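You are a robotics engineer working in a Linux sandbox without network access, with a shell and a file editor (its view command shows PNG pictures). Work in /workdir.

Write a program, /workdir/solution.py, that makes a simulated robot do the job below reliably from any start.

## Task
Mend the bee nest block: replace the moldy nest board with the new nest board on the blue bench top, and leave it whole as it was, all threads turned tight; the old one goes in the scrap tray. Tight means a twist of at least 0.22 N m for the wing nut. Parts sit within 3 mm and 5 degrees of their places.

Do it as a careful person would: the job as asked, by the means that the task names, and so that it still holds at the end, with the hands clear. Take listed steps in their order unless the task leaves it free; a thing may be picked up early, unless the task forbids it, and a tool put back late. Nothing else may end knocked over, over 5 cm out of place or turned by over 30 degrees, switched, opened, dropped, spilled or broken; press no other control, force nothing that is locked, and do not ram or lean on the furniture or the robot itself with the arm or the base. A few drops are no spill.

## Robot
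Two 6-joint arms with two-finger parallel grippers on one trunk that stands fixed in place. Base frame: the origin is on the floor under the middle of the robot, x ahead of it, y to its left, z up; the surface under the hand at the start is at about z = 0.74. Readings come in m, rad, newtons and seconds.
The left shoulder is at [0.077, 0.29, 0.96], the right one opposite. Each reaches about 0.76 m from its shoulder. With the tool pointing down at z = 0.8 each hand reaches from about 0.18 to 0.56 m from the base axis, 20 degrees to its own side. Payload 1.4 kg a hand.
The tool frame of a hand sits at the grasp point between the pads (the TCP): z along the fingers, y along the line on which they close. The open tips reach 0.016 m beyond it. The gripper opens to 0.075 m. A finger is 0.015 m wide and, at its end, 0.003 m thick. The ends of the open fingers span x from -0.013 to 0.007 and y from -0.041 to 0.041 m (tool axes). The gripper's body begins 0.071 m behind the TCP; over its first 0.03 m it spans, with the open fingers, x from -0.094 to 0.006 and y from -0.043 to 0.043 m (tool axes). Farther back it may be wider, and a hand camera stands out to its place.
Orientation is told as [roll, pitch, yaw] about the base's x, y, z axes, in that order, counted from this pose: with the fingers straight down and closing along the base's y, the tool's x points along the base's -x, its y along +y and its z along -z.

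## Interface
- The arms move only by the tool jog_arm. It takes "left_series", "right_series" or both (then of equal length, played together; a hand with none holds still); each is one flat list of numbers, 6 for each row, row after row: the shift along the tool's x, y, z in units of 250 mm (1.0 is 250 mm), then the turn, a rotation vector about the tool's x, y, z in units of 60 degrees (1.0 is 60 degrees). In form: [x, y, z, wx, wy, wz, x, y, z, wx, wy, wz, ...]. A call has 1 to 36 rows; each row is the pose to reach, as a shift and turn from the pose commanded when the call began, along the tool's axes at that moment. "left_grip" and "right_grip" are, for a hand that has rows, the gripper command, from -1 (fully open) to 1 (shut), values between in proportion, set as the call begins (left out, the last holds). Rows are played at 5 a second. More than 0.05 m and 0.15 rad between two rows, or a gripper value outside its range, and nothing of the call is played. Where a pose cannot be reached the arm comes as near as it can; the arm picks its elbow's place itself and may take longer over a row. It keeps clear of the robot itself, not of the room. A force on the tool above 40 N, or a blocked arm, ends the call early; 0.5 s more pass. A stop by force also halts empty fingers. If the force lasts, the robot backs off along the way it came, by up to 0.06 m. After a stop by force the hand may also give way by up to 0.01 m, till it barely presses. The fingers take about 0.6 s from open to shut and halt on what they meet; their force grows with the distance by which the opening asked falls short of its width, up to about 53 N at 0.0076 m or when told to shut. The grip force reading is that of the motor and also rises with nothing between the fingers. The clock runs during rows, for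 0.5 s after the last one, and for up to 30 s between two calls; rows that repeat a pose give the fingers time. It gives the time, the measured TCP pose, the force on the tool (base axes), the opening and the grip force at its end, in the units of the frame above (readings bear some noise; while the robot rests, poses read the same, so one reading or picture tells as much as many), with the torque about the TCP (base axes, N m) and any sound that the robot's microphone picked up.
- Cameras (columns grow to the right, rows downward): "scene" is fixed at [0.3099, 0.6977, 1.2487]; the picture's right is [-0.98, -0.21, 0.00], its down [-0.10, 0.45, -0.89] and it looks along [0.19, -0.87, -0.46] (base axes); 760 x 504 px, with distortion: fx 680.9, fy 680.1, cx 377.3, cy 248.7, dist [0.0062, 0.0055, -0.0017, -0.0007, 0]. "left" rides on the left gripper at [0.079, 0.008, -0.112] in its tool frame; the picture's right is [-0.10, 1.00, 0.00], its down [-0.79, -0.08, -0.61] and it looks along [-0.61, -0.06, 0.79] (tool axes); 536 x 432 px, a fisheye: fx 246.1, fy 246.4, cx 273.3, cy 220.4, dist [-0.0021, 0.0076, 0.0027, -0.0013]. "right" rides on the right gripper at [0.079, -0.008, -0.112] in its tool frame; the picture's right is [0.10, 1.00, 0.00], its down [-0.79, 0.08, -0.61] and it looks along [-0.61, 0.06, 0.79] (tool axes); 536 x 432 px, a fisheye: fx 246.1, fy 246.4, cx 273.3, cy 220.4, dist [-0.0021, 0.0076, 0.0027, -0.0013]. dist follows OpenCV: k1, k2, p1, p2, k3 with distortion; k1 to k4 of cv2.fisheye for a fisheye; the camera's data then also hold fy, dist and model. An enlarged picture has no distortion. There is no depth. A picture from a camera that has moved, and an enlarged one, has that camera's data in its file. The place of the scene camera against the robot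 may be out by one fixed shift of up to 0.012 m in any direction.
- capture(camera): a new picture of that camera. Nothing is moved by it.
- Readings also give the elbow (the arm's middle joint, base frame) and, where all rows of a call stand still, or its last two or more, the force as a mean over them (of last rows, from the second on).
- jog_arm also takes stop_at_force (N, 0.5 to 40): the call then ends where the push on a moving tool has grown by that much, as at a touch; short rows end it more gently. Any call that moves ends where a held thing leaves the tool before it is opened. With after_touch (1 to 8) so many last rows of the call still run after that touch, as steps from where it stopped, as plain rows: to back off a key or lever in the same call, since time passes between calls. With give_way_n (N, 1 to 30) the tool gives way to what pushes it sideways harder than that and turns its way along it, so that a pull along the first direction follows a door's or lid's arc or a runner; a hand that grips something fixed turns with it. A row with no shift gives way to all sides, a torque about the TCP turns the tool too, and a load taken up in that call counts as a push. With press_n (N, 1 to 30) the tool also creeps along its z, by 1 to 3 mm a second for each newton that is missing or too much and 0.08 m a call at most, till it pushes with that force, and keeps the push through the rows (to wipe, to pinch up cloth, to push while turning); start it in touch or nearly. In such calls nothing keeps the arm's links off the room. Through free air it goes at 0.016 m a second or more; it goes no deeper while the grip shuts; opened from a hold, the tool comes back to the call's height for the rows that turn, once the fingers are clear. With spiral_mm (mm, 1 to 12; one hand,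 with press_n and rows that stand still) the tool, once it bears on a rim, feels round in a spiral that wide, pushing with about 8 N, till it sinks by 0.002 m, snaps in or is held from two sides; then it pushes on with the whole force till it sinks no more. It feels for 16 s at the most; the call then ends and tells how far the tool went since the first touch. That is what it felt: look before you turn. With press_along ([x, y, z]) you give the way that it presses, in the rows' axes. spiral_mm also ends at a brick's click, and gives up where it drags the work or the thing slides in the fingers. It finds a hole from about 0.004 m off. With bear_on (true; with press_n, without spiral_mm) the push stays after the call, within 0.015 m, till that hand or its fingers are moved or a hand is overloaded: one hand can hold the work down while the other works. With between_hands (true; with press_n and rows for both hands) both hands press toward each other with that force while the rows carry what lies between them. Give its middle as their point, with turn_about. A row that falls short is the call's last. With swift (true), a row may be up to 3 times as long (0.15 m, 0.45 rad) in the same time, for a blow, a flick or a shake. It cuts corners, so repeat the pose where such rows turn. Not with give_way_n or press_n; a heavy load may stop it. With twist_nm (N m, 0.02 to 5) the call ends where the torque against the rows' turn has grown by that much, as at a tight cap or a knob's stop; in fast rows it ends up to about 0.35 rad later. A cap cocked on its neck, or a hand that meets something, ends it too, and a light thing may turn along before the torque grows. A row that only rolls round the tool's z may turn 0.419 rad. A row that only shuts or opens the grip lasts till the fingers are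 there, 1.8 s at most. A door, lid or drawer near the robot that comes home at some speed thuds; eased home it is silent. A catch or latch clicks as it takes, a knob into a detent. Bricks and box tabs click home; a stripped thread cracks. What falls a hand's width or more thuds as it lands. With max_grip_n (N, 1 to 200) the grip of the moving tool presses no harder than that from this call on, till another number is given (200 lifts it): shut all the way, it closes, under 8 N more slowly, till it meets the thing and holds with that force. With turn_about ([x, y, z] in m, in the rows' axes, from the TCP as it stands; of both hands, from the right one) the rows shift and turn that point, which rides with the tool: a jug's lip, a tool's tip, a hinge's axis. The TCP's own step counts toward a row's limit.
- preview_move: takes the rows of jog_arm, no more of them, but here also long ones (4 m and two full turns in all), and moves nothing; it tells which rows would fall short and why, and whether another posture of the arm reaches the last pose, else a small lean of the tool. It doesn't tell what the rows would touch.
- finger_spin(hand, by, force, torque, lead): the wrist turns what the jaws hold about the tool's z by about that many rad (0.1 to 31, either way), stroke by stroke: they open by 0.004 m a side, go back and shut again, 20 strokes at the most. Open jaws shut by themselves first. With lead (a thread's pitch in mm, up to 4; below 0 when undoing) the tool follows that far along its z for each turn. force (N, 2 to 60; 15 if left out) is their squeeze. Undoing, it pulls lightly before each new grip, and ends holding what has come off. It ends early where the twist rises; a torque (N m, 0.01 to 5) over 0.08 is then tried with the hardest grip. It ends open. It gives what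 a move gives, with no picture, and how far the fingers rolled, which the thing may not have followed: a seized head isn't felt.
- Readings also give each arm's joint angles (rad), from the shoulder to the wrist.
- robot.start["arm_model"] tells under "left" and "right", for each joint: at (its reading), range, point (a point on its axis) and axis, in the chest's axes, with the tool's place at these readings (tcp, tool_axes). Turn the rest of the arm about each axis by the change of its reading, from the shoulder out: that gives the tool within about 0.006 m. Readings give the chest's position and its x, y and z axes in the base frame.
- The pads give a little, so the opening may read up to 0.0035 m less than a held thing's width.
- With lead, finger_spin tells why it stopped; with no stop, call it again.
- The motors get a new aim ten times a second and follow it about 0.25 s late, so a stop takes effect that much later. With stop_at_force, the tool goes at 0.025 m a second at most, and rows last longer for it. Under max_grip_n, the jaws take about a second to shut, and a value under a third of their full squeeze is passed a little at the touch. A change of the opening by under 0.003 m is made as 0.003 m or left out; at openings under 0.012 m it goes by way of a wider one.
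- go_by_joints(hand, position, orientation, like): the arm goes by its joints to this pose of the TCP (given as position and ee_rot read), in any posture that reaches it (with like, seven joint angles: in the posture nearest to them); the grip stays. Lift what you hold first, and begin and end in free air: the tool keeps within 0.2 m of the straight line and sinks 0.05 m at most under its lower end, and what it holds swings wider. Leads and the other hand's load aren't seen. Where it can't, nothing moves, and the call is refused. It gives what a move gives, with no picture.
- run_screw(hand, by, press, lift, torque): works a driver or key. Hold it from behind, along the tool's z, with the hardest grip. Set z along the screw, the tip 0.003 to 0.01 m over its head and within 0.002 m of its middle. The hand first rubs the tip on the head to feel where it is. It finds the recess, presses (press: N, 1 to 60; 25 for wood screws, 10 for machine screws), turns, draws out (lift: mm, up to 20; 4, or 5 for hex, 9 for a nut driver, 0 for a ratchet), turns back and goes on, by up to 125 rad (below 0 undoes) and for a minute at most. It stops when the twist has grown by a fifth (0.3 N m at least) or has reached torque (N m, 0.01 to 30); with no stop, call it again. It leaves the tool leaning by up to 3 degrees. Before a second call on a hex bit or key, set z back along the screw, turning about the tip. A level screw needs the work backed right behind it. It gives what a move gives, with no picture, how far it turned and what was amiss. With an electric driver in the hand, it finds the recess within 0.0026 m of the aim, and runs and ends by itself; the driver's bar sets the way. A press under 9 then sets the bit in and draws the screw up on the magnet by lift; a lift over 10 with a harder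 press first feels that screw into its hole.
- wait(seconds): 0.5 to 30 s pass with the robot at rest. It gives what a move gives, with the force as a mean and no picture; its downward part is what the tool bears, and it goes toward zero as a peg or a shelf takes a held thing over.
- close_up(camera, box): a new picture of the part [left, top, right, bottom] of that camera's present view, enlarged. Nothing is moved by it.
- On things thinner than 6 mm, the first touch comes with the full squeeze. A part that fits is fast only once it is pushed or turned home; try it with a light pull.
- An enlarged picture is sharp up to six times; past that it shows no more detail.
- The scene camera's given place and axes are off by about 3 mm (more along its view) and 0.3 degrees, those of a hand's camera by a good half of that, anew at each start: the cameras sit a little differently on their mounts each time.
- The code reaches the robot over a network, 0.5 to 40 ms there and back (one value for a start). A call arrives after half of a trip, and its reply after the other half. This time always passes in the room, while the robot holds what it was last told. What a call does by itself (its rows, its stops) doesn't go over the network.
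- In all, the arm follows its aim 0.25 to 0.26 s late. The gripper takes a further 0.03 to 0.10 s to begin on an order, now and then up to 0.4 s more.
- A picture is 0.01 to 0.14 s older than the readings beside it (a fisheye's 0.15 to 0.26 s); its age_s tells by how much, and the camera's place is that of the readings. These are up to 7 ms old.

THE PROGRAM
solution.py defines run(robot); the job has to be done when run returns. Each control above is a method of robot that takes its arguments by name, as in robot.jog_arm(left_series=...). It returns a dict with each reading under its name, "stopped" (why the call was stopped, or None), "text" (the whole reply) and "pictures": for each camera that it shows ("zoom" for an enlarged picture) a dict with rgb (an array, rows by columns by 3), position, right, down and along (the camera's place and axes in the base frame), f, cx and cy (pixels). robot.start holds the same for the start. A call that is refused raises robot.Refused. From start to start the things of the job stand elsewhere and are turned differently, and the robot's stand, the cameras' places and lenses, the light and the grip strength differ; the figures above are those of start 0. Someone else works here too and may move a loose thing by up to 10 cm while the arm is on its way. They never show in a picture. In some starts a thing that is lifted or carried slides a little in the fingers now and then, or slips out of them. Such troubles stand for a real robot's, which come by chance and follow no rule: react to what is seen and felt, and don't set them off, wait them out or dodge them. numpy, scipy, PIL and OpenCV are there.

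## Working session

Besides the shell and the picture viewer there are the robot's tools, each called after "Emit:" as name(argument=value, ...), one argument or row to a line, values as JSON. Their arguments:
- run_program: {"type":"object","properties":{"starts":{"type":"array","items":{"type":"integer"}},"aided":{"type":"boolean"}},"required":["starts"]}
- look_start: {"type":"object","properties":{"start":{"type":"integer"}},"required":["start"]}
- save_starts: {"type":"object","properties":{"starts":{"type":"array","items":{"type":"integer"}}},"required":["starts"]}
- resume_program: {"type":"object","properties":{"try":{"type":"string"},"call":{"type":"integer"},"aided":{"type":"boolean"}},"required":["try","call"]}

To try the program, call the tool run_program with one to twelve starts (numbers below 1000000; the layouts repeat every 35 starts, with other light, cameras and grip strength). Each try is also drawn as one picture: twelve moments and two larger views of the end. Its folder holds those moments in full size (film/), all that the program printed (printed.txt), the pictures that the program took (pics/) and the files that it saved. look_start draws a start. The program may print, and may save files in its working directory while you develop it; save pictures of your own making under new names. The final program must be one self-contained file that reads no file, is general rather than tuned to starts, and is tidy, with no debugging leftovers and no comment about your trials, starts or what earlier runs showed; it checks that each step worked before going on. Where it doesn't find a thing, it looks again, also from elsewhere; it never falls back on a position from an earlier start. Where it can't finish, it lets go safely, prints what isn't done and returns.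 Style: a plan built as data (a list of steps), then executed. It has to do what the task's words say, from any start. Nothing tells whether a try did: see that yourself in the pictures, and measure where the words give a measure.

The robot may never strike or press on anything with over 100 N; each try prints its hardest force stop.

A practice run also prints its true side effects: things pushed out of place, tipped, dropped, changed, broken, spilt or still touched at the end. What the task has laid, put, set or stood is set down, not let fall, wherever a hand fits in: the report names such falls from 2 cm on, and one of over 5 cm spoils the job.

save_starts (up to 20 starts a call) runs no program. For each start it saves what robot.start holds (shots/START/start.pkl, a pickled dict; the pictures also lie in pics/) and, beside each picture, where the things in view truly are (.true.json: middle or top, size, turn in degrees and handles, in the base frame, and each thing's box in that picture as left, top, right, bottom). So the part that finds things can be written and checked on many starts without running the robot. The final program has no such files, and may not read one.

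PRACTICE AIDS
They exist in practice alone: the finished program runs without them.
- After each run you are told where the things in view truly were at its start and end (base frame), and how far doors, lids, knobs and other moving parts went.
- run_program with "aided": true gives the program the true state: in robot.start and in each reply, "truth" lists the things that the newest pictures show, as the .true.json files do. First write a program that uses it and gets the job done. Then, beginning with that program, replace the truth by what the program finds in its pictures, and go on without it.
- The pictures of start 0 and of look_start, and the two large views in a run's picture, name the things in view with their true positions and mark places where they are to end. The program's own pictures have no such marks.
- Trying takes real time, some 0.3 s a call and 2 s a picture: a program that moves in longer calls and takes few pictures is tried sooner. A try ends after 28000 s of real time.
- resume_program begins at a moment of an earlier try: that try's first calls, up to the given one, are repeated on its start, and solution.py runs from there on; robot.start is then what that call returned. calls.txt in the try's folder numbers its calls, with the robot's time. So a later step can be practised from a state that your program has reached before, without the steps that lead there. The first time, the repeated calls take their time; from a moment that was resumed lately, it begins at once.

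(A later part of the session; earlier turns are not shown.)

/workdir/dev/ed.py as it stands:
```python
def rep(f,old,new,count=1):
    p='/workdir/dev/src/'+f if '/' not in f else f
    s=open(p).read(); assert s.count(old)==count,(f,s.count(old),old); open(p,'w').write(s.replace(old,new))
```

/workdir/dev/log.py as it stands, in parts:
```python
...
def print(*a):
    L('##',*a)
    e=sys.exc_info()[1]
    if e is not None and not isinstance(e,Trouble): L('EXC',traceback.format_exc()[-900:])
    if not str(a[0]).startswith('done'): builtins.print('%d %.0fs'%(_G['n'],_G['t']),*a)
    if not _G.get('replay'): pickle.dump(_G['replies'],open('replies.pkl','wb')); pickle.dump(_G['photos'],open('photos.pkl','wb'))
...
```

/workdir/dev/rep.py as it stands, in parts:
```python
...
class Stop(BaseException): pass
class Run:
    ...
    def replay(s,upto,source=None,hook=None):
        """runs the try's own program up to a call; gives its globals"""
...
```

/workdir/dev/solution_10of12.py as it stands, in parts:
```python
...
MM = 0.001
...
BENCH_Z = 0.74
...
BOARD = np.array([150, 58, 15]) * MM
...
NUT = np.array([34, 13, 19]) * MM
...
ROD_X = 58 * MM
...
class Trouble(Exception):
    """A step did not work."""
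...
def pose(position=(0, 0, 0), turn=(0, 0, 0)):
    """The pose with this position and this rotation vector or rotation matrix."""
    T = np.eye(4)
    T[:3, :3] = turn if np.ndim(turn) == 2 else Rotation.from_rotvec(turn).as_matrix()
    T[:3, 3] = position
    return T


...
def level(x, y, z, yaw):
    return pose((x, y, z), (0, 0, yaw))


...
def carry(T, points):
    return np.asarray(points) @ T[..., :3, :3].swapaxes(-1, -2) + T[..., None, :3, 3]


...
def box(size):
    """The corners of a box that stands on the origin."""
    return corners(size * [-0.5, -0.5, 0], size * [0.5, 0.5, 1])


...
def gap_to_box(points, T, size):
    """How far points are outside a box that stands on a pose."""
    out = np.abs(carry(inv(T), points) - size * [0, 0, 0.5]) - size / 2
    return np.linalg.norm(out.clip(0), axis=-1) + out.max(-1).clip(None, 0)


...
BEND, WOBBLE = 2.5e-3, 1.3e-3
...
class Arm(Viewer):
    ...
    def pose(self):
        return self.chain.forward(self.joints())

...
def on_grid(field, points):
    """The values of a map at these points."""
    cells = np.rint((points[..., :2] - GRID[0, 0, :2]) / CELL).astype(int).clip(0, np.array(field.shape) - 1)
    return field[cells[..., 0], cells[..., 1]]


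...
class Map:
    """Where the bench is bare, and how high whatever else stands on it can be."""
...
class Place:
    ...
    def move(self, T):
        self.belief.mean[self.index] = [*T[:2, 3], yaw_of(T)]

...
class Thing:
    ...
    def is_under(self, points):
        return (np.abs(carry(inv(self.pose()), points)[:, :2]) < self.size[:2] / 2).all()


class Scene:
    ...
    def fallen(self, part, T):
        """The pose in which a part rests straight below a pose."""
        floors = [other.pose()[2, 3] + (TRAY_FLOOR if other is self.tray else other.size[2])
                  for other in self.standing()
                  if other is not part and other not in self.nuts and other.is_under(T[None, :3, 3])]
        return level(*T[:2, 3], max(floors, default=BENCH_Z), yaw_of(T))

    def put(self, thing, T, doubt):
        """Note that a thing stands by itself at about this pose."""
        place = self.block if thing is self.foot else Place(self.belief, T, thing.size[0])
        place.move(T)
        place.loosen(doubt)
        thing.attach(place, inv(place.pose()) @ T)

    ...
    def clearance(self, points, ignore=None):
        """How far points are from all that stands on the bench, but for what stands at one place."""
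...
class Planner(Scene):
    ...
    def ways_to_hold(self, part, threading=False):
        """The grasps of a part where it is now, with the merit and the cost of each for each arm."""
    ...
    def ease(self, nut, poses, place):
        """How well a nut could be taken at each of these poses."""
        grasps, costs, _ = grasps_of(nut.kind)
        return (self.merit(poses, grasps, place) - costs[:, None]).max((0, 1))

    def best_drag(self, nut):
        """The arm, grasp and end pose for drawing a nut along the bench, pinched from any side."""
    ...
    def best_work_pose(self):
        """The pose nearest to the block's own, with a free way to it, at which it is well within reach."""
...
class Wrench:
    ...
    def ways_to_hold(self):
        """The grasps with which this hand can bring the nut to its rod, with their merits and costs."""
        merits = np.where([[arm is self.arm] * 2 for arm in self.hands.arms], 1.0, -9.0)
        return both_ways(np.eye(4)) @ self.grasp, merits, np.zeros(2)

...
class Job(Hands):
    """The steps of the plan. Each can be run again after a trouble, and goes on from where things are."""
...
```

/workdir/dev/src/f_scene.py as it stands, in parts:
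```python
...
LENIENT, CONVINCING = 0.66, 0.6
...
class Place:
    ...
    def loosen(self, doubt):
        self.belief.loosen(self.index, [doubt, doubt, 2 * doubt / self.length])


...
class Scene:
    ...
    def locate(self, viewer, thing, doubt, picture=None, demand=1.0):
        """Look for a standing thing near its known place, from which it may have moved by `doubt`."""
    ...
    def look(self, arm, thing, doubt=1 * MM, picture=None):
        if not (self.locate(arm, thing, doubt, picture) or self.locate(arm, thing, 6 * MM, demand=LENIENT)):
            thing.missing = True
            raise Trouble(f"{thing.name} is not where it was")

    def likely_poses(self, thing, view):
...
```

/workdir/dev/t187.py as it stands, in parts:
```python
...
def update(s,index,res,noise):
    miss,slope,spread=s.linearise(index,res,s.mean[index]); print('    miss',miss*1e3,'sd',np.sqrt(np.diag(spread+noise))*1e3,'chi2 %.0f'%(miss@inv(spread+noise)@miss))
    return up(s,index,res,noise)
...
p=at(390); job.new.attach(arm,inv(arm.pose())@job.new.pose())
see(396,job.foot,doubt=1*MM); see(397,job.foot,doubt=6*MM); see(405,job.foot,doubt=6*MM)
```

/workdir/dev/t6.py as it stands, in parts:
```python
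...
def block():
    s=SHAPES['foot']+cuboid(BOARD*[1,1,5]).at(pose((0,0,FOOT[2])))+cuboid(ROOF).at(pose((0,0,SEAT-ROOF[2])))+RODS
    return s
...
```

View /workdir/dev/m.png

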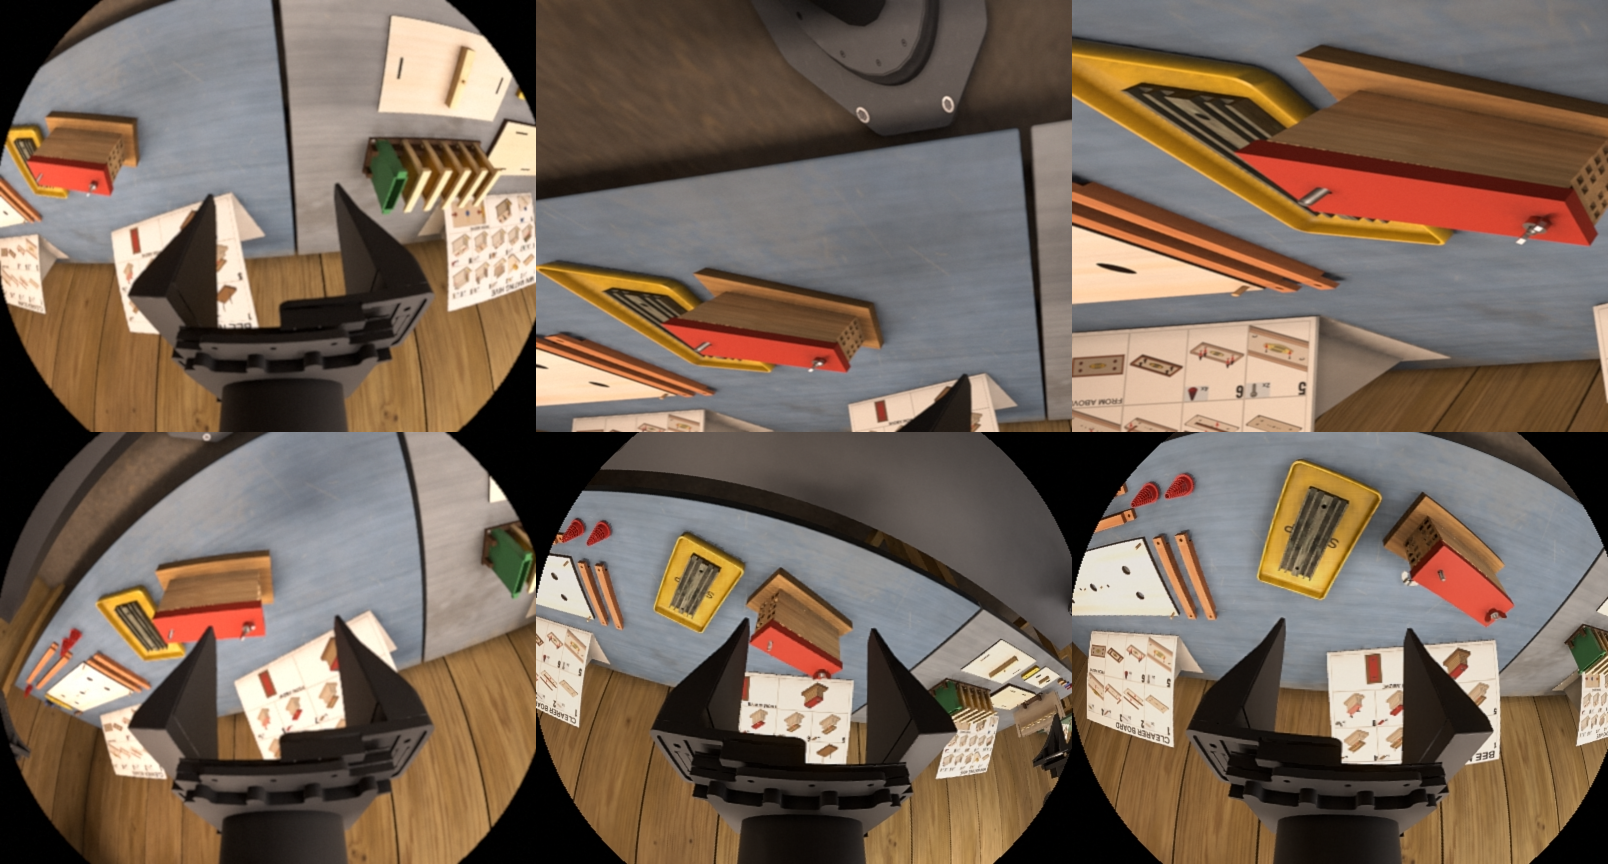

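```bash
cd /workdir/dev && cat rep.py log.py mk.py ed.py; ls /workdir/runs/*/replies.pkl | tr '\n' ' '; nproc; free -g | head -2; df -h /workdir | tail -1
```

```text
# replay helpers
import sys,os; sys.path.insert(0,'/workdir/dev')
from lib import *
import builtins
class Stop(BaseException): pass
class Run:
    def __init__(s,name):
        s.dir=f'/workdir/runs/{name}'; s.R=pickle.load(open(s.dir+'/replies.pkl','rb'))
        s.files=sorted(glob.glob(s.dir+'/pics/*.png'),key=lambda f:int(os.path.basename(f).split('_')[0]))
        s.bysum={}; s.next=0
    def rgb(s,total,cam):
        while total not in s.bysum and s.next<len(s.files):
            f=s.files[s.next]; s.next+=1; s.bysum[int(cv2.imread(f).sum(dtype=np.int64))]=f
        return cv2.imread(s.bysum[total])[...,::-1].copy()
    def reply(s,k):
        name,args,rep=s.R[k]
        if isinstance(rep,str) or k==0: return rep
        rep=dict(rep); rep['pictures']={c:({**p,'rgb':s.rgb(p['sum'],c)} if name in('capture','close_up') else p) for c,p in rep['pictures'].items()}
        return rep
    def picture(s,k): return Picture(list(s.reply(k)['pictures'].values())[0])
    def replay(s,upto,source=None,hook=None):
        """runs the try's own program up to a call; gives its globals"""
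        run=s
        class Robot:
            class Refused(Exception): pass
            start=run.R[0][2]; k=0
            def __getattr__(r,name):
                def call(**a):
                    r.k+=1
                    if r.k>upto or r.k>=len(run.R): raise Stop()
                    if run.R[r.k][0]!=name: builtins.print('diverged at',r.k,name,run.R[r.k][0]); raise Stop()
                    rep=run.reply(r.k)
                    if isinstance(rep,str): raise r.Refused(rep)
                    return rep
                return call
        G={}; exec(compile(source or open(s.dir+'/solution.py').read(),'sol','exec'),G)
        G['_G'].update(replay=True,logname='/tmp/replay_log.txt')
        if hook: hook(G)
        try: G['run'](Robot())
        except Stop: pass
        return G
# ---- development logging (never part of the final program)
import sys, pickle, time, traceback, builtins
np.set_printoptions(precision=1,suppress=True,linewidth=220)
_G={'photos':[],'t':0.0,'n':0,'replies':[],'f':None,'truth':{},'t0':time.time(),'job':None}
def L(*a):
    if _G['f'] is None: _G['f']=open(_G.get('logname','log.txt'),'w')
    builtins.print('%4d %6.1f'%(_G['n'],_G['t']),*a,file=_G['f'],flush=True)
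def print(*a):
    L('##',*a)
    e=sys.exc_info()[1]
    if e is not None and not isinstance(e,Trouble): L('EXC',traceback.format_exc()[-900:])
    if not str(a[0]).startswith('done'): builtins.print('%d %.0fs'%(_G['n'],_G['t']),*a)
    if not _G.get('replay'): pickle.dump(_G['replies'],open('replies.pkl','wb')); pickle.dump(_G['photos'],open('photos.pkl','wb'))
class _Rec:
    def __init__(s,r): s.r=r; s.Refused=r.Refused; s.start=r.start; _G['replies'].append(('start',{},r.start))
    def __getattr__(s,name):
        def call(**k):
            try: rep=getattr(s.r,name)(**k)
            except s.r.Refused as e:
                _G['replies'].append((name,k,str(e))); L('REFUSED',name,e); raise
            _G['n']+=1; _G['t']=rep.get('t',_G['t'])
            slim={a:b for a,b in rep.items() if a!='pictures'}
            slim['pictures']={c:{**{a:b for a,b in p.items() if a!='rgb'},'sum':int(np.asarray(p['rgb'],np.int64).sum())} for c,p in rep.get('pictures',{}).items()}
            _G['replies'].append((name,k,slim))
            if rep.get('truth'): _G['truth']=rep['truth']
            if rep.get('stopped'): L('STOP',rep['stopped'][:150])
            for l in rep.get('text','').split('\n'):
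                if any(w in l for w in('sound','hear','thud','click','crack')): L('SOUND',l[:150])
            return rep
        return call
def _fmt(T): return '(%.1f %.1f %.1f | %.1f t%.1f)'%(*(T[:3,3]*1e3),yaw_of(T)/DEG,tilt_of(T)/DEG)
def _true(thing):
    key={'foot':'foot','board':'nest board','roof':'roof','nut':'wing nut','toppled':'wing nut','tray':'scrap tray'}[thing.kind]
    if thing.base is None: return ''
    c=carry(thing.pose(),[[0,0,(ROD_TOP if thing.kind=='foot' else thing.size[2])/2]])[0]
    T=[t for t in _G['truth'] if key in t['name'] and 'centre' in t]
    if not T: return ''
    t=min(T,key=lambda t:np.linalg.norm(t['centre']-c))
    return 'TRUE d%s yaw %.0f tilt %s'%((t['centre']-c)*1e3,wrap((t['yaw']+(0 if thing.kind=='nut' else 90))*DEG-yaw_of(thing.pose()),np.pi)/DEG,t['tilt'])
def _wrap(cls,name,after=None,before=None):
    f=getattr(cls,name)
    def g(s,*a,**k):
        x=before(s,*a,**k) if before else None
        r=f(s,*a,**k)
        if after: after(s,r,x,*a,**k)
        return r
    setattr(cls,name,g)
_fs=fit_shape
def fit_shape(picture,shape,guess,spread):
    r=_fs(picture,shape,guess,spread); _G.setdefault('fits',[]).append((r,picture,shape,guess)); return r
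def _fit_after(s,r,x,arm,thing,T,spread,*a,**k):
    F=[f for f in _G['fits'] if f[0]]; b=max(F,key=lambda f:f[0].quality,default=None)
    L('   fit',thing.name+'~'*(thing.kind=='toppled'),arm.name[0],*(('q %.2f'%b[0].quality,'d',as_six(inv(b[3])@b[0].pose)*1e3,'sd',np.sqrt(np.diag(b[0].covariance))*1e3) if b else ['none']),'' if r else 'FAILED')
    if 'hook' in _G: _G['hook'](s,arm,thing,T,spread,b,r)
_wrap(Scene,'fit',_fit_after,lambda s,*a,**k:_G.__setitem__('fits',[]))
_wrap(Scene,'learn',lambda s,r,x,arm,thing,fit:L('   learn',_fmt(thing.pose()),_true(thing),'' if r else 'REJECTED'))
_wrap(Scene,'gauge_held',lambda s,r,x,p,*a:L('  held',p.name,'moved',as_six(inv(x)@p.offset)*1e3,'w %.1f'%(p.base.opening*1e3),_fmt(p.pose()),_true(p)),lambda s,p,*a:p.offset)
_wrap(Scene,'gauge_nut',lambda s,r,x,arm,n,**k:L('  nut rise %.2f'%((n.offset[2,3]-SEAT)*1e3),'yaw %.0f'%(yaw_of(n.pose())/DEG),_true(n)))
_wrap(Scene,'shades',lambda s,r,x,arm:L('shades',np.round(r*100)))
_wrap(Arm,'find_fingers',lambda s,r,x:L('fingers',s.side,r,s.belief.mean[s.mount]*1e3))
_wrap(Arm,'line',lambda s,r,x,goal,*a,**k:L('    line',s.side[0],'go',x,'err',twist(goal,s.pose())*1e3),lambda s,goal,*a,**k:twist(s.pose(),goal)[:3]*1e3)
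_wrap(Arm,'dip',lambda s,r,x,d:L('    dip %.1f went'%(d*1e3),twist(x,s.pose())*1e3),lambda s,d:s.pose())
_wrap(Arm,'grip',lambda s,r,x,o:L('    grip %.0f -> %.1f'%(o*1e3,s.opening*1e3),'F',_G['replies'][-1][2].get(s.side+'_gripper_force'),'moved',twist(x,s.pose())*1e3),lambda s,o:s.pose())
_wrap(Hands,'travel',lambda s,r,x,arm,goal:L('  travel',arm.side[0],_fmt(arm.pose()),'err',twist(goal,arm.pose())*1e3))
def _lu(s,r,x,p,aim):
    arm=p.base; land=inv(s.block.pose())@arm.chain.forward(arm.dipped(r))@p.offset
    L('  line_up calls',_G['n']-x,'drop %.1f'%(r*1e3),'aim',aim*1e3,'landing',_fmt(land))
_wrap(Hands,'line_up',_lu,lambda s,*a:_G['n'])
_wrap(Planner,'best_transfer',lambda s,r,x,p,*a,**k:L(' transfer',p.name,'%.2f'%r[0],*((r[1].side,'grasp',_fmt(r[2]),_fmt(r[3])) if r[1] else ())))
_wrap(Planner,'best_spot',lambda s,r,x,p,*a,**k:L(' spot',p.name,'%.2f'%r[0],r[1].side,'grasp',_fmt(r[2]),_fmt(r[3])))
_wrap(Planner,'best_drag',lambda s,r,x,n:L(' drag',n.name,r[0].side,'grasp',_fmt(r[1]),_fmt(n.pose()),'->',_fmt(r[2])))
_wrap(Planner,'best_work_pose',lambda s,r,x:L(' work pose',_fmt(s.block.pose()),_fmt(r),'%.2f'%s.work_merit(r)))
_wrap(Wrench,'turn',lambda s,r,x,h,pace,push,**k:L('  turn %.0f -> %.0f'%(x/DEG,s.heading()/DEG),'push',push,'T %.2f'%s.arm.twist,'w %.1f'%(s.arm.opening*1e3),'err',twist(s.tool(s.heading(),s.rise()),s.arm.pose())*1e3,'' if r else 'TWIST'),lambda s,*a,**k:s.heading())
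_wrap(Wrench,'comes_free',lambda s,r,x:L('  free?',r,'%.1f'%((s.arm.pose()[2,3]-x)*1e3)),lambda s:s.arm.pose()[2,3])
def _photo(s,r,x,*a,**k):
    j=_G['job']; _G['photos'].append(dict(k=len(_G['replies'])-1,side=s.name,camera=s.camera(),tool=s.pose(),opening=s.opening,whole=not a,things={t.name:(t.kind,t.pose(),t.base is j.block,t.base in j.arms) for t in j.known()}))
_wrap(Arm,'photo',_photo)
_wrap(Scene,'spot',lambda s,r,x,arm,t,v:L(' spot?',t.name,arm.side,r,_fmt(t.pose()) if r else '',_true(t) if r else ''))
_wrap(Scene,'spot_on_rods',lambda s,r,x,arm,t:L(' on rods?',t.name,r,_fmt(t.pose()),_true(t)))
_wrap(Scene,'lose',lambda s,r,x,t:L(' lose',t.name,_fmt(x),'->',_fmt(t.pose()),'block' if t.base is s.block else ''),lambda s,t:t.pose())
_wrap(Job,'__init__',lambda s,r,x,robot:_G.__setitem__('job',s))
_run=run
def run(robot):
    try: _run(_Rec(robot))
    except Exception:
        print('CRASH',traceback.format_exc()[-700:])
    print('end real %.0f s'%(time.time()-_G['t0']))
#!/usr/bin/env python3
# mk.py [extra files...] -> solution.py
import glob,sys
s=''.join(open(f).read() for f in sorted(glob.glob('/workdir/dev/src/*.py')))
for f in sys.argv[1:]: s+='\n'+open(f).read()
compile(s,'solution.py','exec'); open('/workdir/solution.py','w').write(s); print(len(s.splitlines()),'lines')
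def rep(f,old,new,count=1):
    p='/workdir/dev/src/'+f if '/' not in f else f
    s=open(p).read(); assert s.count(old)==count,(f,s.count(old),old); open(p,'w').write(s.replace(old,new))
/workdir/runs/015_start0/replies.pkl /workdir/runs/015_start1/replies.pkl /workdir/runs/015_start4/replies.pkl /workdir/runs/015_start5/replies.pkl /workdir/runs/016_start0/replies.pkl /workdir/runs/016_start1/replies.pkl /workdir/runs/016_start10/replies.pkl /workdir/runs/016_start11/replies.pkl /workdir/runs/016_start2/replies.pkl /workdir/runs/016_start3/replies.pkl /workdir/runs/016_start4/replies.pkl /workdir/runs/016_start5/replies.pkl /workdir/runs/016_start6/replies.pkl /workdir/runs/016_start7/replies.pkl /workdir/runs/016_start8/replies.pkl /workdir/runs/016_start9/replies.pkl /workdir/runs/017_start0/replies.pkl /workdir/runs/017_start1/replies.pkl /workdir/runs/017_start11/replies.pkl /workdir/runs/017_start14/replies.pkl /workdir/runs/017_start16/replies.pkl /workdir/runs/017_start21/replies.pkl /workdir/runs/017_start25/replies.pkl /workdir/runs/017_start26/replies.pkl /workdir/runs/017_start30/replies.pkl /workdir/runs/017_start33/replies.pkl /workdir/runs/017_start4/replies.pkl /workdir/runs/017_start7/replies.pkl /workdir/runs/018_start0/replies.pkl /workdir/runs/018_start1/replies.pkl /workdir/runs/018_start11/replies.pkl /workdir/runs/018_start14/replies.pkl /workdir/runs/018_start4/replies.pkl /workdir/runs/018_start7/replies.pkl /workdir/runs/019_start0/replies.pkl /workdir/runs/019_start1/replies.pkl /workdir/runs/019_start11/replies.pkl /workdir/runs/019_start14/replies.pkl /workdir/runs/019_start4/replies.pkl /workdir/runs/019_start7/replies.pkl /workdir/runs/020_start0/replies.pkl /workdir/runs/020_start1/replies.pkl /workdir/runs/020_start11/replies.pkl /workdir/runs/020_start14/replies.pkl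 /workdir/runs/020_start4/replies.pkl /workdir/runs/020_start7/replies.pkl /workdir/runs/021_start36/replies.pkl /workdir/runs/021_start38/replies.pkl /workdir/runs/021_start42/replies.pkl /workdir/runs/021_start46/replies.pkl /workdir/runs/021_start52/replies.pkl /workdir/runs/021_start54/replies.pkl /workdir/runs/022_start38/replies.pkl /workdir/runs/022_start42/replies.pkl /workdir/runs/022_start46/replies.pkl /workdir/runs/022_start52/replies.pkl /workdir/runs/022_start54/replies.pkl /workdir/runs/022_start58/replies.pkl /workdir/runs/023_start50/replies.pkl /workdir/runs/023_start53/replies.pkl /workdir/runs/023_start55/replies.pkl /workdir/runs/023_start57/replies.pkl /workdir/runs/023_start59/replies.pkl /workdir/runs/023_start62/replies.pkl /workdir/runs/023_start63/replies.pkl /workdir/runs/023_start64/replies.pkl /workdir/runs/023_start66/replies.pkl /workdir/runs/023_start67/replies.pkl /workdir/runs/023_start87/replies.pkl /workdir/runs/023_start89/replies.pkl /workdir/runs/027_start106/replies.pkl /workdir/runs/027_start109/replies.pkl /workdir/runs/027_start110/replies.pkl /workdir/runs/027_start112/replies.pkl /workdir/runs/027_start121/replies.pkl /workdir/runs/027_start126/replies.pkl /workdir/runs/027_start130/replies.pkl /workdir/runs/027_start138/replies.pkl /workdir/runs/029_start141/replies.pkl /workdir/runs/029_start143/replies.pkl /workdir/runs/029_start145/replies.pkl /workdir/runs/029_start147/replies.pkl /workdir/runs/029_start148/replies.pkl /workdir/runs/029_start150/replies.pkl /workdir/runs/030_start141/replies.pkl /workdir/runs/030_start145/replies.pkl /workdir/runs/030_start147/replies.pkl /workdir/runs/030_start149/replies.pkl /workdir/runs/030_start157/replies.pkl /workdir/runs/030_start162/replies.pkl /workdir/runs/030_start169/replies.pkl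 /workdir/runs/030_start174/replies.pkl /workdir/runs/032_start187/replies.pkl /workdir/runs/032_start197/replies.pkl 2
               total        used        free      shared  buff/cache   available
Mem:               3           0           3           0           0           3
/dev/vda        252G   13G   69G  15% /
```

```bash
cd /workdir/dev && mkdir -p states && cat > dump.py <<'E'
import sys; from rep import *
import builtins
for name in sys.argv[1:]:
    try:
        r=Run(name)
        def hook(G):
            def stop(s,*a): raise Stop()
            G['Job'].find_moldy=stop
            G['builtins']=type('B',(),{'print':staticmethod(lambda *a,**k:None)})
        G=r.replay(10**6,hook=hook); j=G['_G']['job']
        if j.map is None: print(name,'no map'); continue
        st=dict(r.R[0][2]); 
        pickle.dump(dict(start=st,map=dict(j.map.__dict__),block=j.block.pose(),new=j.new.pose(),tray=j.tray.pose(),offsets=[j.belief.mean[a.offsets] for a in j.arms]),open(f'states/{int(name.split("start")[1])%35}.pkl','wb'))
        print(name,'ok',flush=True)
    except Exception as e: print(name,'failed',repr(e))
E
ls /workdir/runs/032_start197; cat lib.py | head -20
(python3 dump.py 032_start197 032_start187 030_start141 030_start145 030_start147 030_start149 030_start157 030_start162 030_start169 030_start174 029_start143 029_start148 > d1.txt 2>&1 &) ; python3 dump.py 029_start150 027_start106 027_start109 027_start112 027_start121 027_start126 027_start130 027_start138 023_start50 023_start53 023_start55 023_start59; sleep 20; cat d1.txt
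```

```text
calls.txt
film
film.png
log.txt
photos.pkl
pics
printed.txt
replies.pkl
solution.py
import glob,os,pickle,json,time
_d=os.path.dirname(os.path.abspath(__file__))
for _f in sorted(glob.glob(_d+'/src/*.py')): exec(compile(open(_f).read(),_f,'exec'),globals())
np.set_printoptions(precision=2,suppress=True,linewidth=200)
R0=np.diag([-1.,1,-1])
def toolpose(r,h): return pose(r[h+'_position'],Rotation.from_euler('xyz',r[h+'_ee_rot']).as_matrix()@R0)
def tpose(t,along=90): return level(t['centre'][0],t['centre'][1],t['foot_top_z'][0],(t['yaw']+along)*DEG)
def draw(pic,shape=None,T=None,fit=None,k=2,crop=True,size=None):
    im=cv2.resize(pic.rgb.clip(0,255).astype('u1')[...,::-1],None,fx=k,fy=k,interpolation=cv2.INTER_CUBIC).copy(); U=[]
    def dots(u,cols):
        for p,c in zip(u,cols): cv2.circle(im,tuple(int(v) for v in ((p+.5)*k-.5)*16),16,c,-1,cv2.LINE_AA,4)
        U.append(u)
    if T is not None:
        try: u=Edges(pic,shape,T).pixels; dots(u,[(255,255,0)]*len(u))
        except Trouble: pass
    for f in ([] if fit is None else fit if isinstance(fit,list) else [fit]):
        if f is not None: dots(f.edges.pixels,[(0,255,0) if h>.4 else (255,0,255) for h in f.hits])
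    if crop and U:
        u=np.vstack(U)*k; c=(u.min(0)+u.max(0))/2; r=(u.max(0)-u.min(0)).max()/2+15
        im=cv2.getRectSubPix(im,(int(2*r),int(2*r)),tuple(map(float,c.round())))
029_start150 ok
027_start106 ok
027_start109 ok
027_start112 ok
027_start121 ok
027_start126 ok
027_start130 ok
027_start138 ok
023_start50 ok
023_start53 ok
023_start55 ok
023_start59 ok
032_start197 ok
032_start187 ok
030_start141 ok
030_start145 ok
030_start147 ok
030_start149 ok
030_start157 ok
030_start162 ok
030_start169 ok
030_start174 ok
029_start143 ok
029_start148 ok
```

```bash
cd /workdir/dev && cat > st.py <<'E'
from lib import *
def state(k):
    s=pickle.load(open(f'/workdir/dev/states/{k}.pkl','rb'))
    class R: start=s['start']
    j=Job(R()); j.map=Map.__new__(Map); j.map.__dict__.update(s['map'])
    j.put(j.foot,s['block'],0); j.put(j.new,s['new'],0); j.put(j.tray,s['tray'],0)
    for a,o in zip(j.arms,s['offsets']): j.belief.mean[a.offsets]=o
    j.home.move(j.block.pose()); j.block.move(j.best_work_pose())
    return j
def sample(j,rng,nut):
    B=j.block.pose()
    while True:
        p=np.array([rng.choice([-1,1])*ROD_X,0])+rng.normal(0,.07,2)
        T=j.fallen(nut,B@level(*p,.2,rng.uniform(-np.pi,np.pi)))
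        pts=carry(T,[[0,0,.008],[0,.012,.008],[0,-.012,.008]])
        c=j.clearance(pts,nut.base).min()
        if T[2,3]<BENCH_Z+.001 and (c<.004 or on_grid(j.map.room,pts).min()<=0): continue
        where='bench' if T[2,3]<BENCH_Z+.001 else 'roof' if T[2,3]>BENCH_Z+.1 else 'ledge' if j.foot.is_under(T[None,:3,3]) else 'tray' if j.tray.is_under(T[None,:3,3]) else 'board'
        if where=='ledge' and min(gap_to_box(pts,B,np.append(BOARD[:2],.2)))<.004: continue
        if where=='tray' and not j.tray.is_under(carry(T,box(NUT[[2,0,1]]*1.2))): continue
        if where=='roof' and (abs(p[1])>.022 or abs(p[0])>.072 or np.hypot(abs(p[0])-ROD_X,p[1])<.014): continue
        return T,where,p
E
cat > n4.py <<'E'
from st import *
import collections
rng=np.random.default_rng(0); C=collections.Counter(); t=time.time()
for f in sorted(glob.glob('states/*.pkl'))[int(sys.argv[1])::2]:
    k=int(os.path.basename(f)[:-4]); j=state(k); nut=j.nuts[1]; nut.kind='toppled'; out=[]
    j.put(nut,level(2,2,BENCH_Z,0),0)
    for n in range(14):
        T,where,p=sample(j,rng,nut); j.put(nut,T,0)
        e=j.ease(nut,T[None],nut.base)[0]; r='direct' if e>=.2 else 'marginal' if e>-.1 and where!='bench' and len(j.ways_to_hold(nut)[0]) else 'FAIL'
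        if where=='bench' and e<.2:
            try: j.best_drag(nut); r='drag'
            except Trouble: pass
        C[where,r]+=1
        if r=='FAIL': out.append((where,*np.round((T-j.block.pose())[:2,3]*1e3).astype(int).tolist()))
    print(k,out,flush=True)
print(sorted(C.items()),time.time()-t)
E
export OMP_NUM_THREADS=1; (python3 n4.py 0 > o0.txt 2>&1 &); python3 n4.py 1; sleep 15; cat o0.txt
```

```text
Traceback (most recent call last):
  File "/workdir/dev/n4.py", line 4, in <module>
    for f in sorted(glob.glob('states/*.pkl'))[int(sys.argv[1])::2]:
                                                   ^^^
NameError: name 'sys' is not defined. Did you forget to import 'sys'?Traceback (most recent call last):
  File "/workdir/dev/n4.py", line 4, in <module>
    for f in sorted(glob.glob('states/*.pkl'))[int(sys.argv[1])::2]:
                                                   ^^^
NameError: name 'sys' is not defined. Did you forget to import 'sys'?
```

```bash
cd /workdir/dev && sed -i '1a import sys' st.py; export OMP_NUM_THREADS=1; (python3 n4.py 0 > o0.txt 2>&1 &); python3 n4.py 1; sleep 15; cat o0.txt
```

```text
Traceback (most recent call last):
  File "/workdir/dev/n4.py", line 5, in <module>
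    k=int(os.path.basename(f)[:-4]); j=state(k); nut=j.nuts[1]; nut.kind='toppled'; out=[]
                                       ~~~~~^^^
  File "/workdir/dev/st.py", line 9, in state
    j.home.move(j.block.pose()); j.block.move(j.best_work_pose())
                                              ~~~~~~~~~~~~~~~~^^
  File "/workdir/dev/src/g_plan.py", line 170, in best_work_pose
    best = (self.work_merit(here) + 0.3, here)
            ~~~~~~~~~~~~~~~^^^^^^
  File "/workdir/dev/src/g_plan.py", line 163, in work_merit
    boards = self.merit((T @ self.new.seat)[None], grasps, self.block)[..., 0] - costs
                         ~~^~~~~~~~~~~~~~~
ValueError: matmul: Input operand 1 does not have enough dimensions (has 0, gufunc core with signature (n?,k),(k,m?)->(n?,m?) requires 1)Traceback (most recent call last):
  File "/workdir/dev/n4.py", line 5, in <module>
    k=int(os.path.basename(f)[:-4]); j=state(k); nut=j.nuts[1]; nut.kind='toppled'; out=[]
                                       ~~~~~^^^
  File "/workdir/dev/st.py", line 9, in state
    j.home.move(j.block.pose()); j.block.move(j.best_work_pose())
                                              ~~~~~~~~~~~~~~~~^^
  File "/workdir/dev/src/g_plan.py", line 177, in best_work_pose
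    best = max(best, (self.work_merit(way[1]) - 0.001, way[1]), key=lambda choice: choice[0])
                      ~~~~~~~~~~~~~~~^^^^^^^^
  File "/workdir/dev/src/g_plan.py", line 163, in work_merit
    boards = self.merit((T @ self.new.seat)[None], grasps, self.block)[..., 0] - costs
                         ~~^~~~~~~~~~~~~~~
ValueError: matmul: Input operand 1 does not have enough dimensions (has 0, gufunc core with signature (n?,k),(k,m?)->(n?,m?) requires 1)
```

```bash
cd /workdir/dev && sed -i 's/    j.home.move(j.block.pose()); j.block/    j.new.seat=j.layers[2].seat; j.home.move(j.block.pose()); j.block/' st.py; export OMP_NUM_THREADS=1; (python3 n4.py 0 > o0.txt 2>&1 &); python3 n4.py 1; sleep 15; cat o0.txt
```

```text
10 []
15 [('ledge', 75, 57), ('ledge', -63, -17), ('ledge', -3, -87)]
17 [('ledge', 75, 66), ('ledge', 20, -48), ('ledge', -35, 34)]
20 [('ledge', 36, -35)]
22 [('bench', 278, -44), ('ledge', 62, 20), ('ledge', 74, 53)]
25 []
3 [('ledge', 66, 65), ('ledge', 60, 27)]
34 [('ledge', 19, -61)]
5 [('bench', 134, -31), ('ledge', -21, 51)]
8 [('ledge', 42, -8), ('ledge', 27, -36)]
[(('bench', 'FAIL'), 2), (('bench', 'direct'), 16), (('bench', 'drag'), 82), (('board', 'direct'), 2), (('board', 'marginal'), 1), (('ledge', 'FAIL'), 15), (('ledge', 'marginal'), 1), (('roof', 'direct'), 11), (('roof', 'marginal'), 10)] 108.47700023651123
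1 []
12 [('ledge', 77, 54), ('ledge', -64, -15)]
16 [('bench', 97, 4), ('ledge', -6, -87), ('ledge', 75, 66), ('ledge', 20, -48)]
18 [('bench', 100, 62), ('ledge', -35, 35), ('ledge', 36, -35)]
21 [('ledge', 62, 20), ('bench', -76, 1)]
24 []
29 [('ledge', 66, 65), ('ledge', 60, 27)]
33 [('ledge', 19, -61)]
4 [('ledge', -46, -70)]
7 [('ledge', -20, 52), ('ledge', 43, -6)]
9 [('ledge', 28, -35), ('ledge', 37, 85), ('bench', 72, -7), ('ledge', -75, -54)]
[(('bench', 'FAIL'), 4), (('bench', 'direct'), 16), (('bench', 'drag'), 90), (('board', 'direct'), 3), (('board', 'marginal'), 1), (('ledge', 'FAIL'), 17), (('ledge', 'marginal'), 1), (('roof', 'direct'), 12), (('roof', 'marginal'), 10)] 114.62072658538818
```

```bash
cd /workdir/runs && for d in 02[1-9]_* 03*; do if grep -q "wing nut.*left the tool\|wing nut . is not in the fingers" $d/printed.txt; then echo "== $d"; grep -v "^done" $d/printed.txt | cut -c1-130 | uniq -c | head -8; fi; done; ls -d 02[1-9]_* 03* | wc -l
```

```text
== 021_start36
      1 137 234s trying to pick up again: wing nut 1 is not in the fingers
      1 157 259s trying to pick up again: wing nut 1 is not in the fingers
      1 176 283s trying to pick up again: wing nut 1 is not in the fingers
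      1 193 303s trying to drop: the left arm cannot reach there
      1 212 326s trying to drop: the left arm cannot reach there
      1 232 354s trying to drop: the left arm cannot reach there
      1 250 374s trying to drop: the left arm cannot reach there
      1 270 400s trying to drop: the left arm cannot reach there
== 021_start38
      1 142 249s trying to pick up again: wing nut 1 is not in the fingers
      1 193 302s trying to pick up again: wing nut 1 is not where it was
      1 251 362s trying to pick up again: wing nut 1 is not where it was
      1 309 446s trying to pick up again: the left arm stopped short: stopped in row 5 (left hand): the held thing left the tool; the comm
      1 362 506s trying to pick up again: wing nut 1 is not where it was
      1 418 568s trying to pick up again: wing nut 1 is not where it was
      1 446 598s trying to pick up again: wing nut 1 is not where it was
      1 481 624s trying to pick up again: no hand can get at wing nut 1
== 021_start42
      1 129 228s trying to pick up again: wing nut 1 is not in the fingers
      1 165 271s trying to pick up again: wing nut 1 is not where it was
      1 192 300s trying to pick up again: wing nut 1 is not where it was
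      1 212 321s trying to pick up again: wing nut 1 is not where it was
      1 238 355s trying to pick up again: wing nut 1 is not where it was
      1 267 398s trying to pick up again: wing nut 1 is not where it was
      1 324 488s trying to pick up again: wing nut 1 is not where it was
      1 370 546s trying to pick up again: wing nut 1 is not where it was
== 021_start46
      1 134 234s trying to pick up again: wing nut 1 is not in the fingers
      1 178 282s trying to pick up again: wing nut 1 is not where it was
      1 229 331s trying to pick up again: wing nut 1 is not where it was
      1 276 381s trying to pick up again: wing nut 1 is not where it was
      1 322 430s trying to pick up again: wing nut 1 is not where it was
      1 373 483s trying to pick up again: wing nut 1 is not where it was
      1 422 535s trying to pick up again: wing nut 1 is not where it was
      1 474 585s trying to pick up again: wing nut 1 is not where it was
== 021_start52
      1 138 244s trying to pick up again: wing nut 1 is not in the fingers
      1 189 298s trying to pick up again: wing nut 1 is not where it was
      1 242 378s trying to pick up again: wing nut 1 is not in the fingers
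      1 293 432s trying to pick up again: wing nut 1 is not where it was
      1 366 539s trying to pick up again: wing nut 1 is not in the fingers
      1 431 616s trying to pick up again: wing nut 1 is not where it was
      1 467 662s trying to pick up again: wing nut 1 is not where it was
      1 520 724s trying to pick up again: wing nut 1 is not where it was
== 021_start54
      1 139 248s trying to pick up again: wing nut 1 is not in the fingers
      1 198 332s trying to pick up again: wing nut 1 is not in the fingers
      1 226 366s trying to pick up again: the fingers missed wing nut 1
      1 249 398s trying to pick up again: wing nut 1 is not where it was
      1 292 471s trying to pick up again: wing nut 1 is not where it was
      1 336 530s trying to pick up again: wing nut 1 is not where it was
      1 375 581s trying to pick up again: wing nut 1 is not where it was
      1 428 663s trying to pick up again: wing nut 1 is not where it was
== 022_start38
      1 143 254s trying to pick up again: wing nut 1 is not in the fingers
      1 165 281s trying to pick up again: wing nut 1 is not where it was
      1 233 371s trying to pick up again: the left arm stopped short: stopped in row 3 (left hand): the force on the tool passed its limit
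      1 241 382s trying to pick up again: wing nut 1 is not where it was
      1 258 402s trying to pick up again: the fingers missed wing nut 1
      1 307 472s trying to pick up again: wing nut 1 is not where it was
      1 323 488s trying to pick up again: wing nut 1 is not where it was
      1 338 506s trying to pick up again: wing nut 1 is not where it was
== 022_start42
      1 132 231s trying to pick up again: wing nut 1 is not in the fingers
      1 211 358s trying to pick up again: the right arm stopped short: stopped in row 6 (right hand): the held thing left the tool; the co
      1 234 395s trying to pick up again: wing nut 1 is not in the fingers
      1 247 400s trying to pick up again: no hand can get at wing nut 1
      1 249 411s trying to pick up again: no hand can get at wing nut 1
      1 251 413s trying to pick up again: no hand can get at wing nut 1
      1 253 415s trying to pick up again: no hand can get at wing nut 1
      1 255 418s trying to pick up again: no hand can get at wing nut 1
== 022_start46
      1 137 240s trying to pick up again: wing nut 1 is not in the fingers
      1 163 272s trying to pick up again: wing nut 1 is not where it was
      1 213 342s trying to pick up again: wing nut 1 is not in the fingers
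      1 293 470s trying to pick up again: wing nut 1 is not in the fingers
      1 316 506s trying to pick up again: wing nut 1 is not in the fingers
      1 339 533s trying to pick up again: the fingers missed wing nut 1
      1 349 548s end real 687 s
== 022_start52
      1 145 255s trying to pick up again: wing nut 1 is not in the fingers
      1 171 285s trying to pick up again: wing nut 1 is not where it was
      1 213 326s trying to pick up again: the fingers did not get round wing nut 1
      1 224 340s trying to pick up again: the fingers did not get round wing nut 1
      1 227 346s trying to pick up again: no hand can get at wing nut 1
      1 230 350s trying to pick up again: no hand can get at wing nut 1
      1 233 354s trying to pick up again: no hand can get at wing nut 1
      1 236 358s trying to pick up again: no hand can get at wing nut 1
== 022_start54
      1 133 240s trying to pick up again: wing nut 1 is not in the fingers
      1 218 379s trying to pick up again: wing nut 1 is not in the fingers
      1 244 419s trying to pick up again: wing nut 1 is not in the fingers
      1 266 450s trying to pick up again: wing nut 1 is not in the fingers
      1 277 466s end real 568 s
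== 022_start58
      1 135 236s trying to pick up again: wing nut 1 is not in the fingers
      1 190 320s trying to pick up again: wing nut 1 is not where it was
      1 206 336s trying to pick up again: wing nut 1 is not where it was
      1 222 356s trying to pick up again: wing nut 1 is not where it was
      1 257 410s trying to pick up again: the fingers missed wing nut 1
      1 297 470s trying to pick up again: wing nut 1 is not in the fingers
      1 314 490s trying to pick up again: the fingers missed wing nut 1
      1 340 520s trying to pick up again: wing nut 1 is not where it was
== 031_start192
      1 trying to take off wing nut 2: the left arm stopped short: stopped in row 29 (left hand): the held thing left the tool; the comman
      1 The nest block is mended.
== 031_start197
      1 trying to lay the roof aside: the right arm stopped short: stopped in row 6 (right hand): the held thing left the tool; the comman
      1 trying to screw wing nut 2 on: the right arm stopped short: stopped in row 10 (right hand): the held thing left the tool; the comm
      2 trying to screw wing nut 2 on: cannot find wing nut 2
      9 trying to screw wing nut 2 on: no hand can get at wing nut 2
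      1 not done: screw wing nut 2 on; tighten wing nut 1; tighten wing nut 2; check that wing nut 1 is still tight; check that wing nut 2
      1 The nest block is not mended.
108
```

```bash
cd /workdir/dev && cp -r src src_bak7 && python3 - <<'E'
from ed import rep
rep('f_scene.py','''        if not (self.locate(arm, thing, doubt, picture) or self.locate(arm, thing, 6 * MM, demand=LENIENT)):
            thing.missing = True
            raise Trouble(f"{thing.name} is not where it was")
''','''        """Measure a standing thing; a second try allows for more, in its place and in the arm's errors."""
        if self.locate(arm, thing, doubt, picture):
            return
        self.belief.loosen(arm.bend, np.full(6, 2 * BEND))
        if not self.locate(arm, thing, 6 * MM, demand=LENIENT):
            thing.missing = True
            raise Trouble(f"{thing.name} is not where it was")
''')
E
python3 mk.py && sed -i 's/^see(396,job.foot,doubt=1\*MM); see(397/see(396,job.foot,doubt=1*MM); b.loosen(arm.bend,np.full(6,2*BEND)); see(397/' t187.py && python3 t187.py | tail -12; cat src/b_vision.py | sed -n 60,144p
```

```text
2083 lines
390 the new nest board q 0.86
    miss [ 0.1 -0.   0.2 -1.  -1.3  0.6] sd [ 1.3  1.4  0.8  6.   2.2 13.6] chi2 0
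    True offsets [-11.3   7.3  -5.5  14.5 -12.8  28.2]
396 the block q 0.55
    miss [  4.3   1.1  -3.7 -12.  -28.5   4. ] sd [ 3.1  3.3  1.5  6.3  3.6 24.2] chi2 80
    False offsets [-11.3   7.3  -5.5  14.5 -12.8  28.2]
397 the block q 0.57
    miss [  4.3   1.1  -3.7 -12.6 -28.8   3.9] sd [ 7.4  7.5  3.2 10.7  6.5 68. ] chi2 28
    True offsets [-10.7   7.8  -6.   13.8 -12.4  28. ]
405 the block q 0.52
    miss [ 0.1  0.2 -1.3 -5.7 -8.3 -0.5] sd [ 6.1  6.1  1.   4.8  3.9 63.3] chi2 7
    True offsets [-10.7   8.1  -6.4  13.7 -12.3  27.6]

    def steps(self, reach):
        """The step in colour at offsets up to `reach` px across each edge, and its contrast from 0 to 1."""
        offsets = np.arange(-reach - 1, reach + 1.1, self.STEP)
        spots = self.pixels[:, None] + offsets[:, None] * self.across[:, None]
        profile = np.mean([self.picture.colours(spots + s * self.along[:, None]) for s in (-1, 0, 1)], 0)
        change = profile[:, 2:] - profile[:, :-2]
        step = np.linalg.norm(change, axis=2)
        step[change.sum(2) * self.sign[:, None] < 0] = 0
        relative = (step / (profile[:, 1:-1].mean(2) + 40)) ** 2
        return offsets[1:-1], step, relative / (relative + 0.07 ** 2)

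    def nearest(self, window):
        """The offset and the contrast of the likeliest edge near each mark."""
        offsets, step, contrast = self.steps(np.ceil(2 * window))
        peak = (step[:, 1:-1] >= step[:, :-2]) & (step[:, 1:-1] > step[:, 2:])
        merit = peak * np.sqrt(step[:, 1:-1]) * contrast[:, 1:-1] * np.exp(-0.5 * (offsets[1:-1] / window) ** 2)
        n, k = np.arange(len(merit)), merit.argmax(1) + 1
        a, b, c = step[n, k - 1], step[n, k], step[n, k + 1]
        shift = np.clip(0.5 * (a - c) / np.minimum(a - 2 * b + c, -1e-6), -1, 1)
        return offsets[k] + shift * self.STEP, contrast[n, k] * peak[n, k - 1]


def search_pose(picture, shape, T, spread):
    """Anneal a swarm of poses around T; the best ones, no two alike."""
    edges = Edges(picture, shape, T)
    reach = np.linalg.norm(edges.jacobian * spread, axis=1).mean()
    offsets, step, contrast = edges.steps(np.ceil(3.5 * reach + 3))
    contrast = (contrast * (step >= ndimage.maximum_filter1d(step, 3, axis=1))).astype(np.float32)
    first = np.arange(len(contrast)) * len(offsets)
    random = np.random.default_rng(0)
    swarm, scale = np.zeros((1, 6)), 1.0
    while True:
        width = max(0.22 * reach * scale, 0.9)
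        kernel = np.exp(-0.5 * (np.arange(-round(6 * width), round(6 * width) + 1) * Edges.STEP / width) ** 2)
        field = ndimage.grey_dilation(contrast, structure=kernel[None] - 1).clip(0)
        born = swarm[random.integers(len(swarm), size=5000)] + random.normal(size=(5000, 6)) * spread * scale
        swarm = np.vstack([swarm, born])
        shifts = (swarm @ edges.jacobian.T).astype(np.float32)
        cells = np.rint((shifts - offsets[0]) / Edges.STEP).clip(0, len(offsets) - 1).astype(int)
        score = field.ravel()[cells + first].mean(1) - 0.002 * ((swarm / spread) ** 2).sum(1)
        best = np.argsort(-score)[:120]
        swarm, shifts = swarm[best], shifts[best]
        if reach * scale < 2:
            break
        scale *= 0.5
    chosen = []
    for k in range(len(swarm)):
        if len(chosen) < 3 and all(np.std(shifts[k] - shifts[j]) > 2.5 for j in chosen):
            chosen.append(k)
    return [T @ nudge(swarm[k]) for k in chosen]


class Fit:
    """A shape's pose in the camera's frame, drawn onto the edges of a picture.

    Its quality is the share of edges found, lengthwise or crosswise, whichever is less.
    """

    def __init__(self, picture, shape, T, guess, spread):
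        prior = np.diag(1 / (2 * spread) ** 2)
        for window in (4, 3, 2, 1.5, 1.2):
            edges = Edges(picture, shape, T)
            offset, contrast = edges.nearest(window)
            back, move = as_six(inv(T) @ guess), np.zeros(6)
            for _ in range(4):
                miss = offset - edges.jacobian @ move
                weighted = edges.jacobian.T * (contrast / (1 + (miss / (0.4 * window)) ** 2))
                information = weighted @ edges.jacobian + prior
                move = np.linalg.solve(information, weighted @ offset + prior @ back)
            T = T @ nudge(move)
        self.pose, self.covariance = T, inv(information)
        hits = contrast * np.exp(-0.5 * miss ** 2)
        shares = unit(edges.jacobian[:, :2] + 1e-9) ** 2
        self.quality = (hits @ shares / (shares.sum(0) + 1)).min()


def fit_shape(picture, shape, guess, spread):
    """The best fit near a guessed pose, whose error is `spread` (x, y, z, and the turn about each)."""
    try:
        fits = [Fit(picture, shape, T, guess, spread) for T in search_pose(picture, shape, guess, spread)]
    except Trouble:
        return None
    return max(fits, key=lambda fit: fit.quality)
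```

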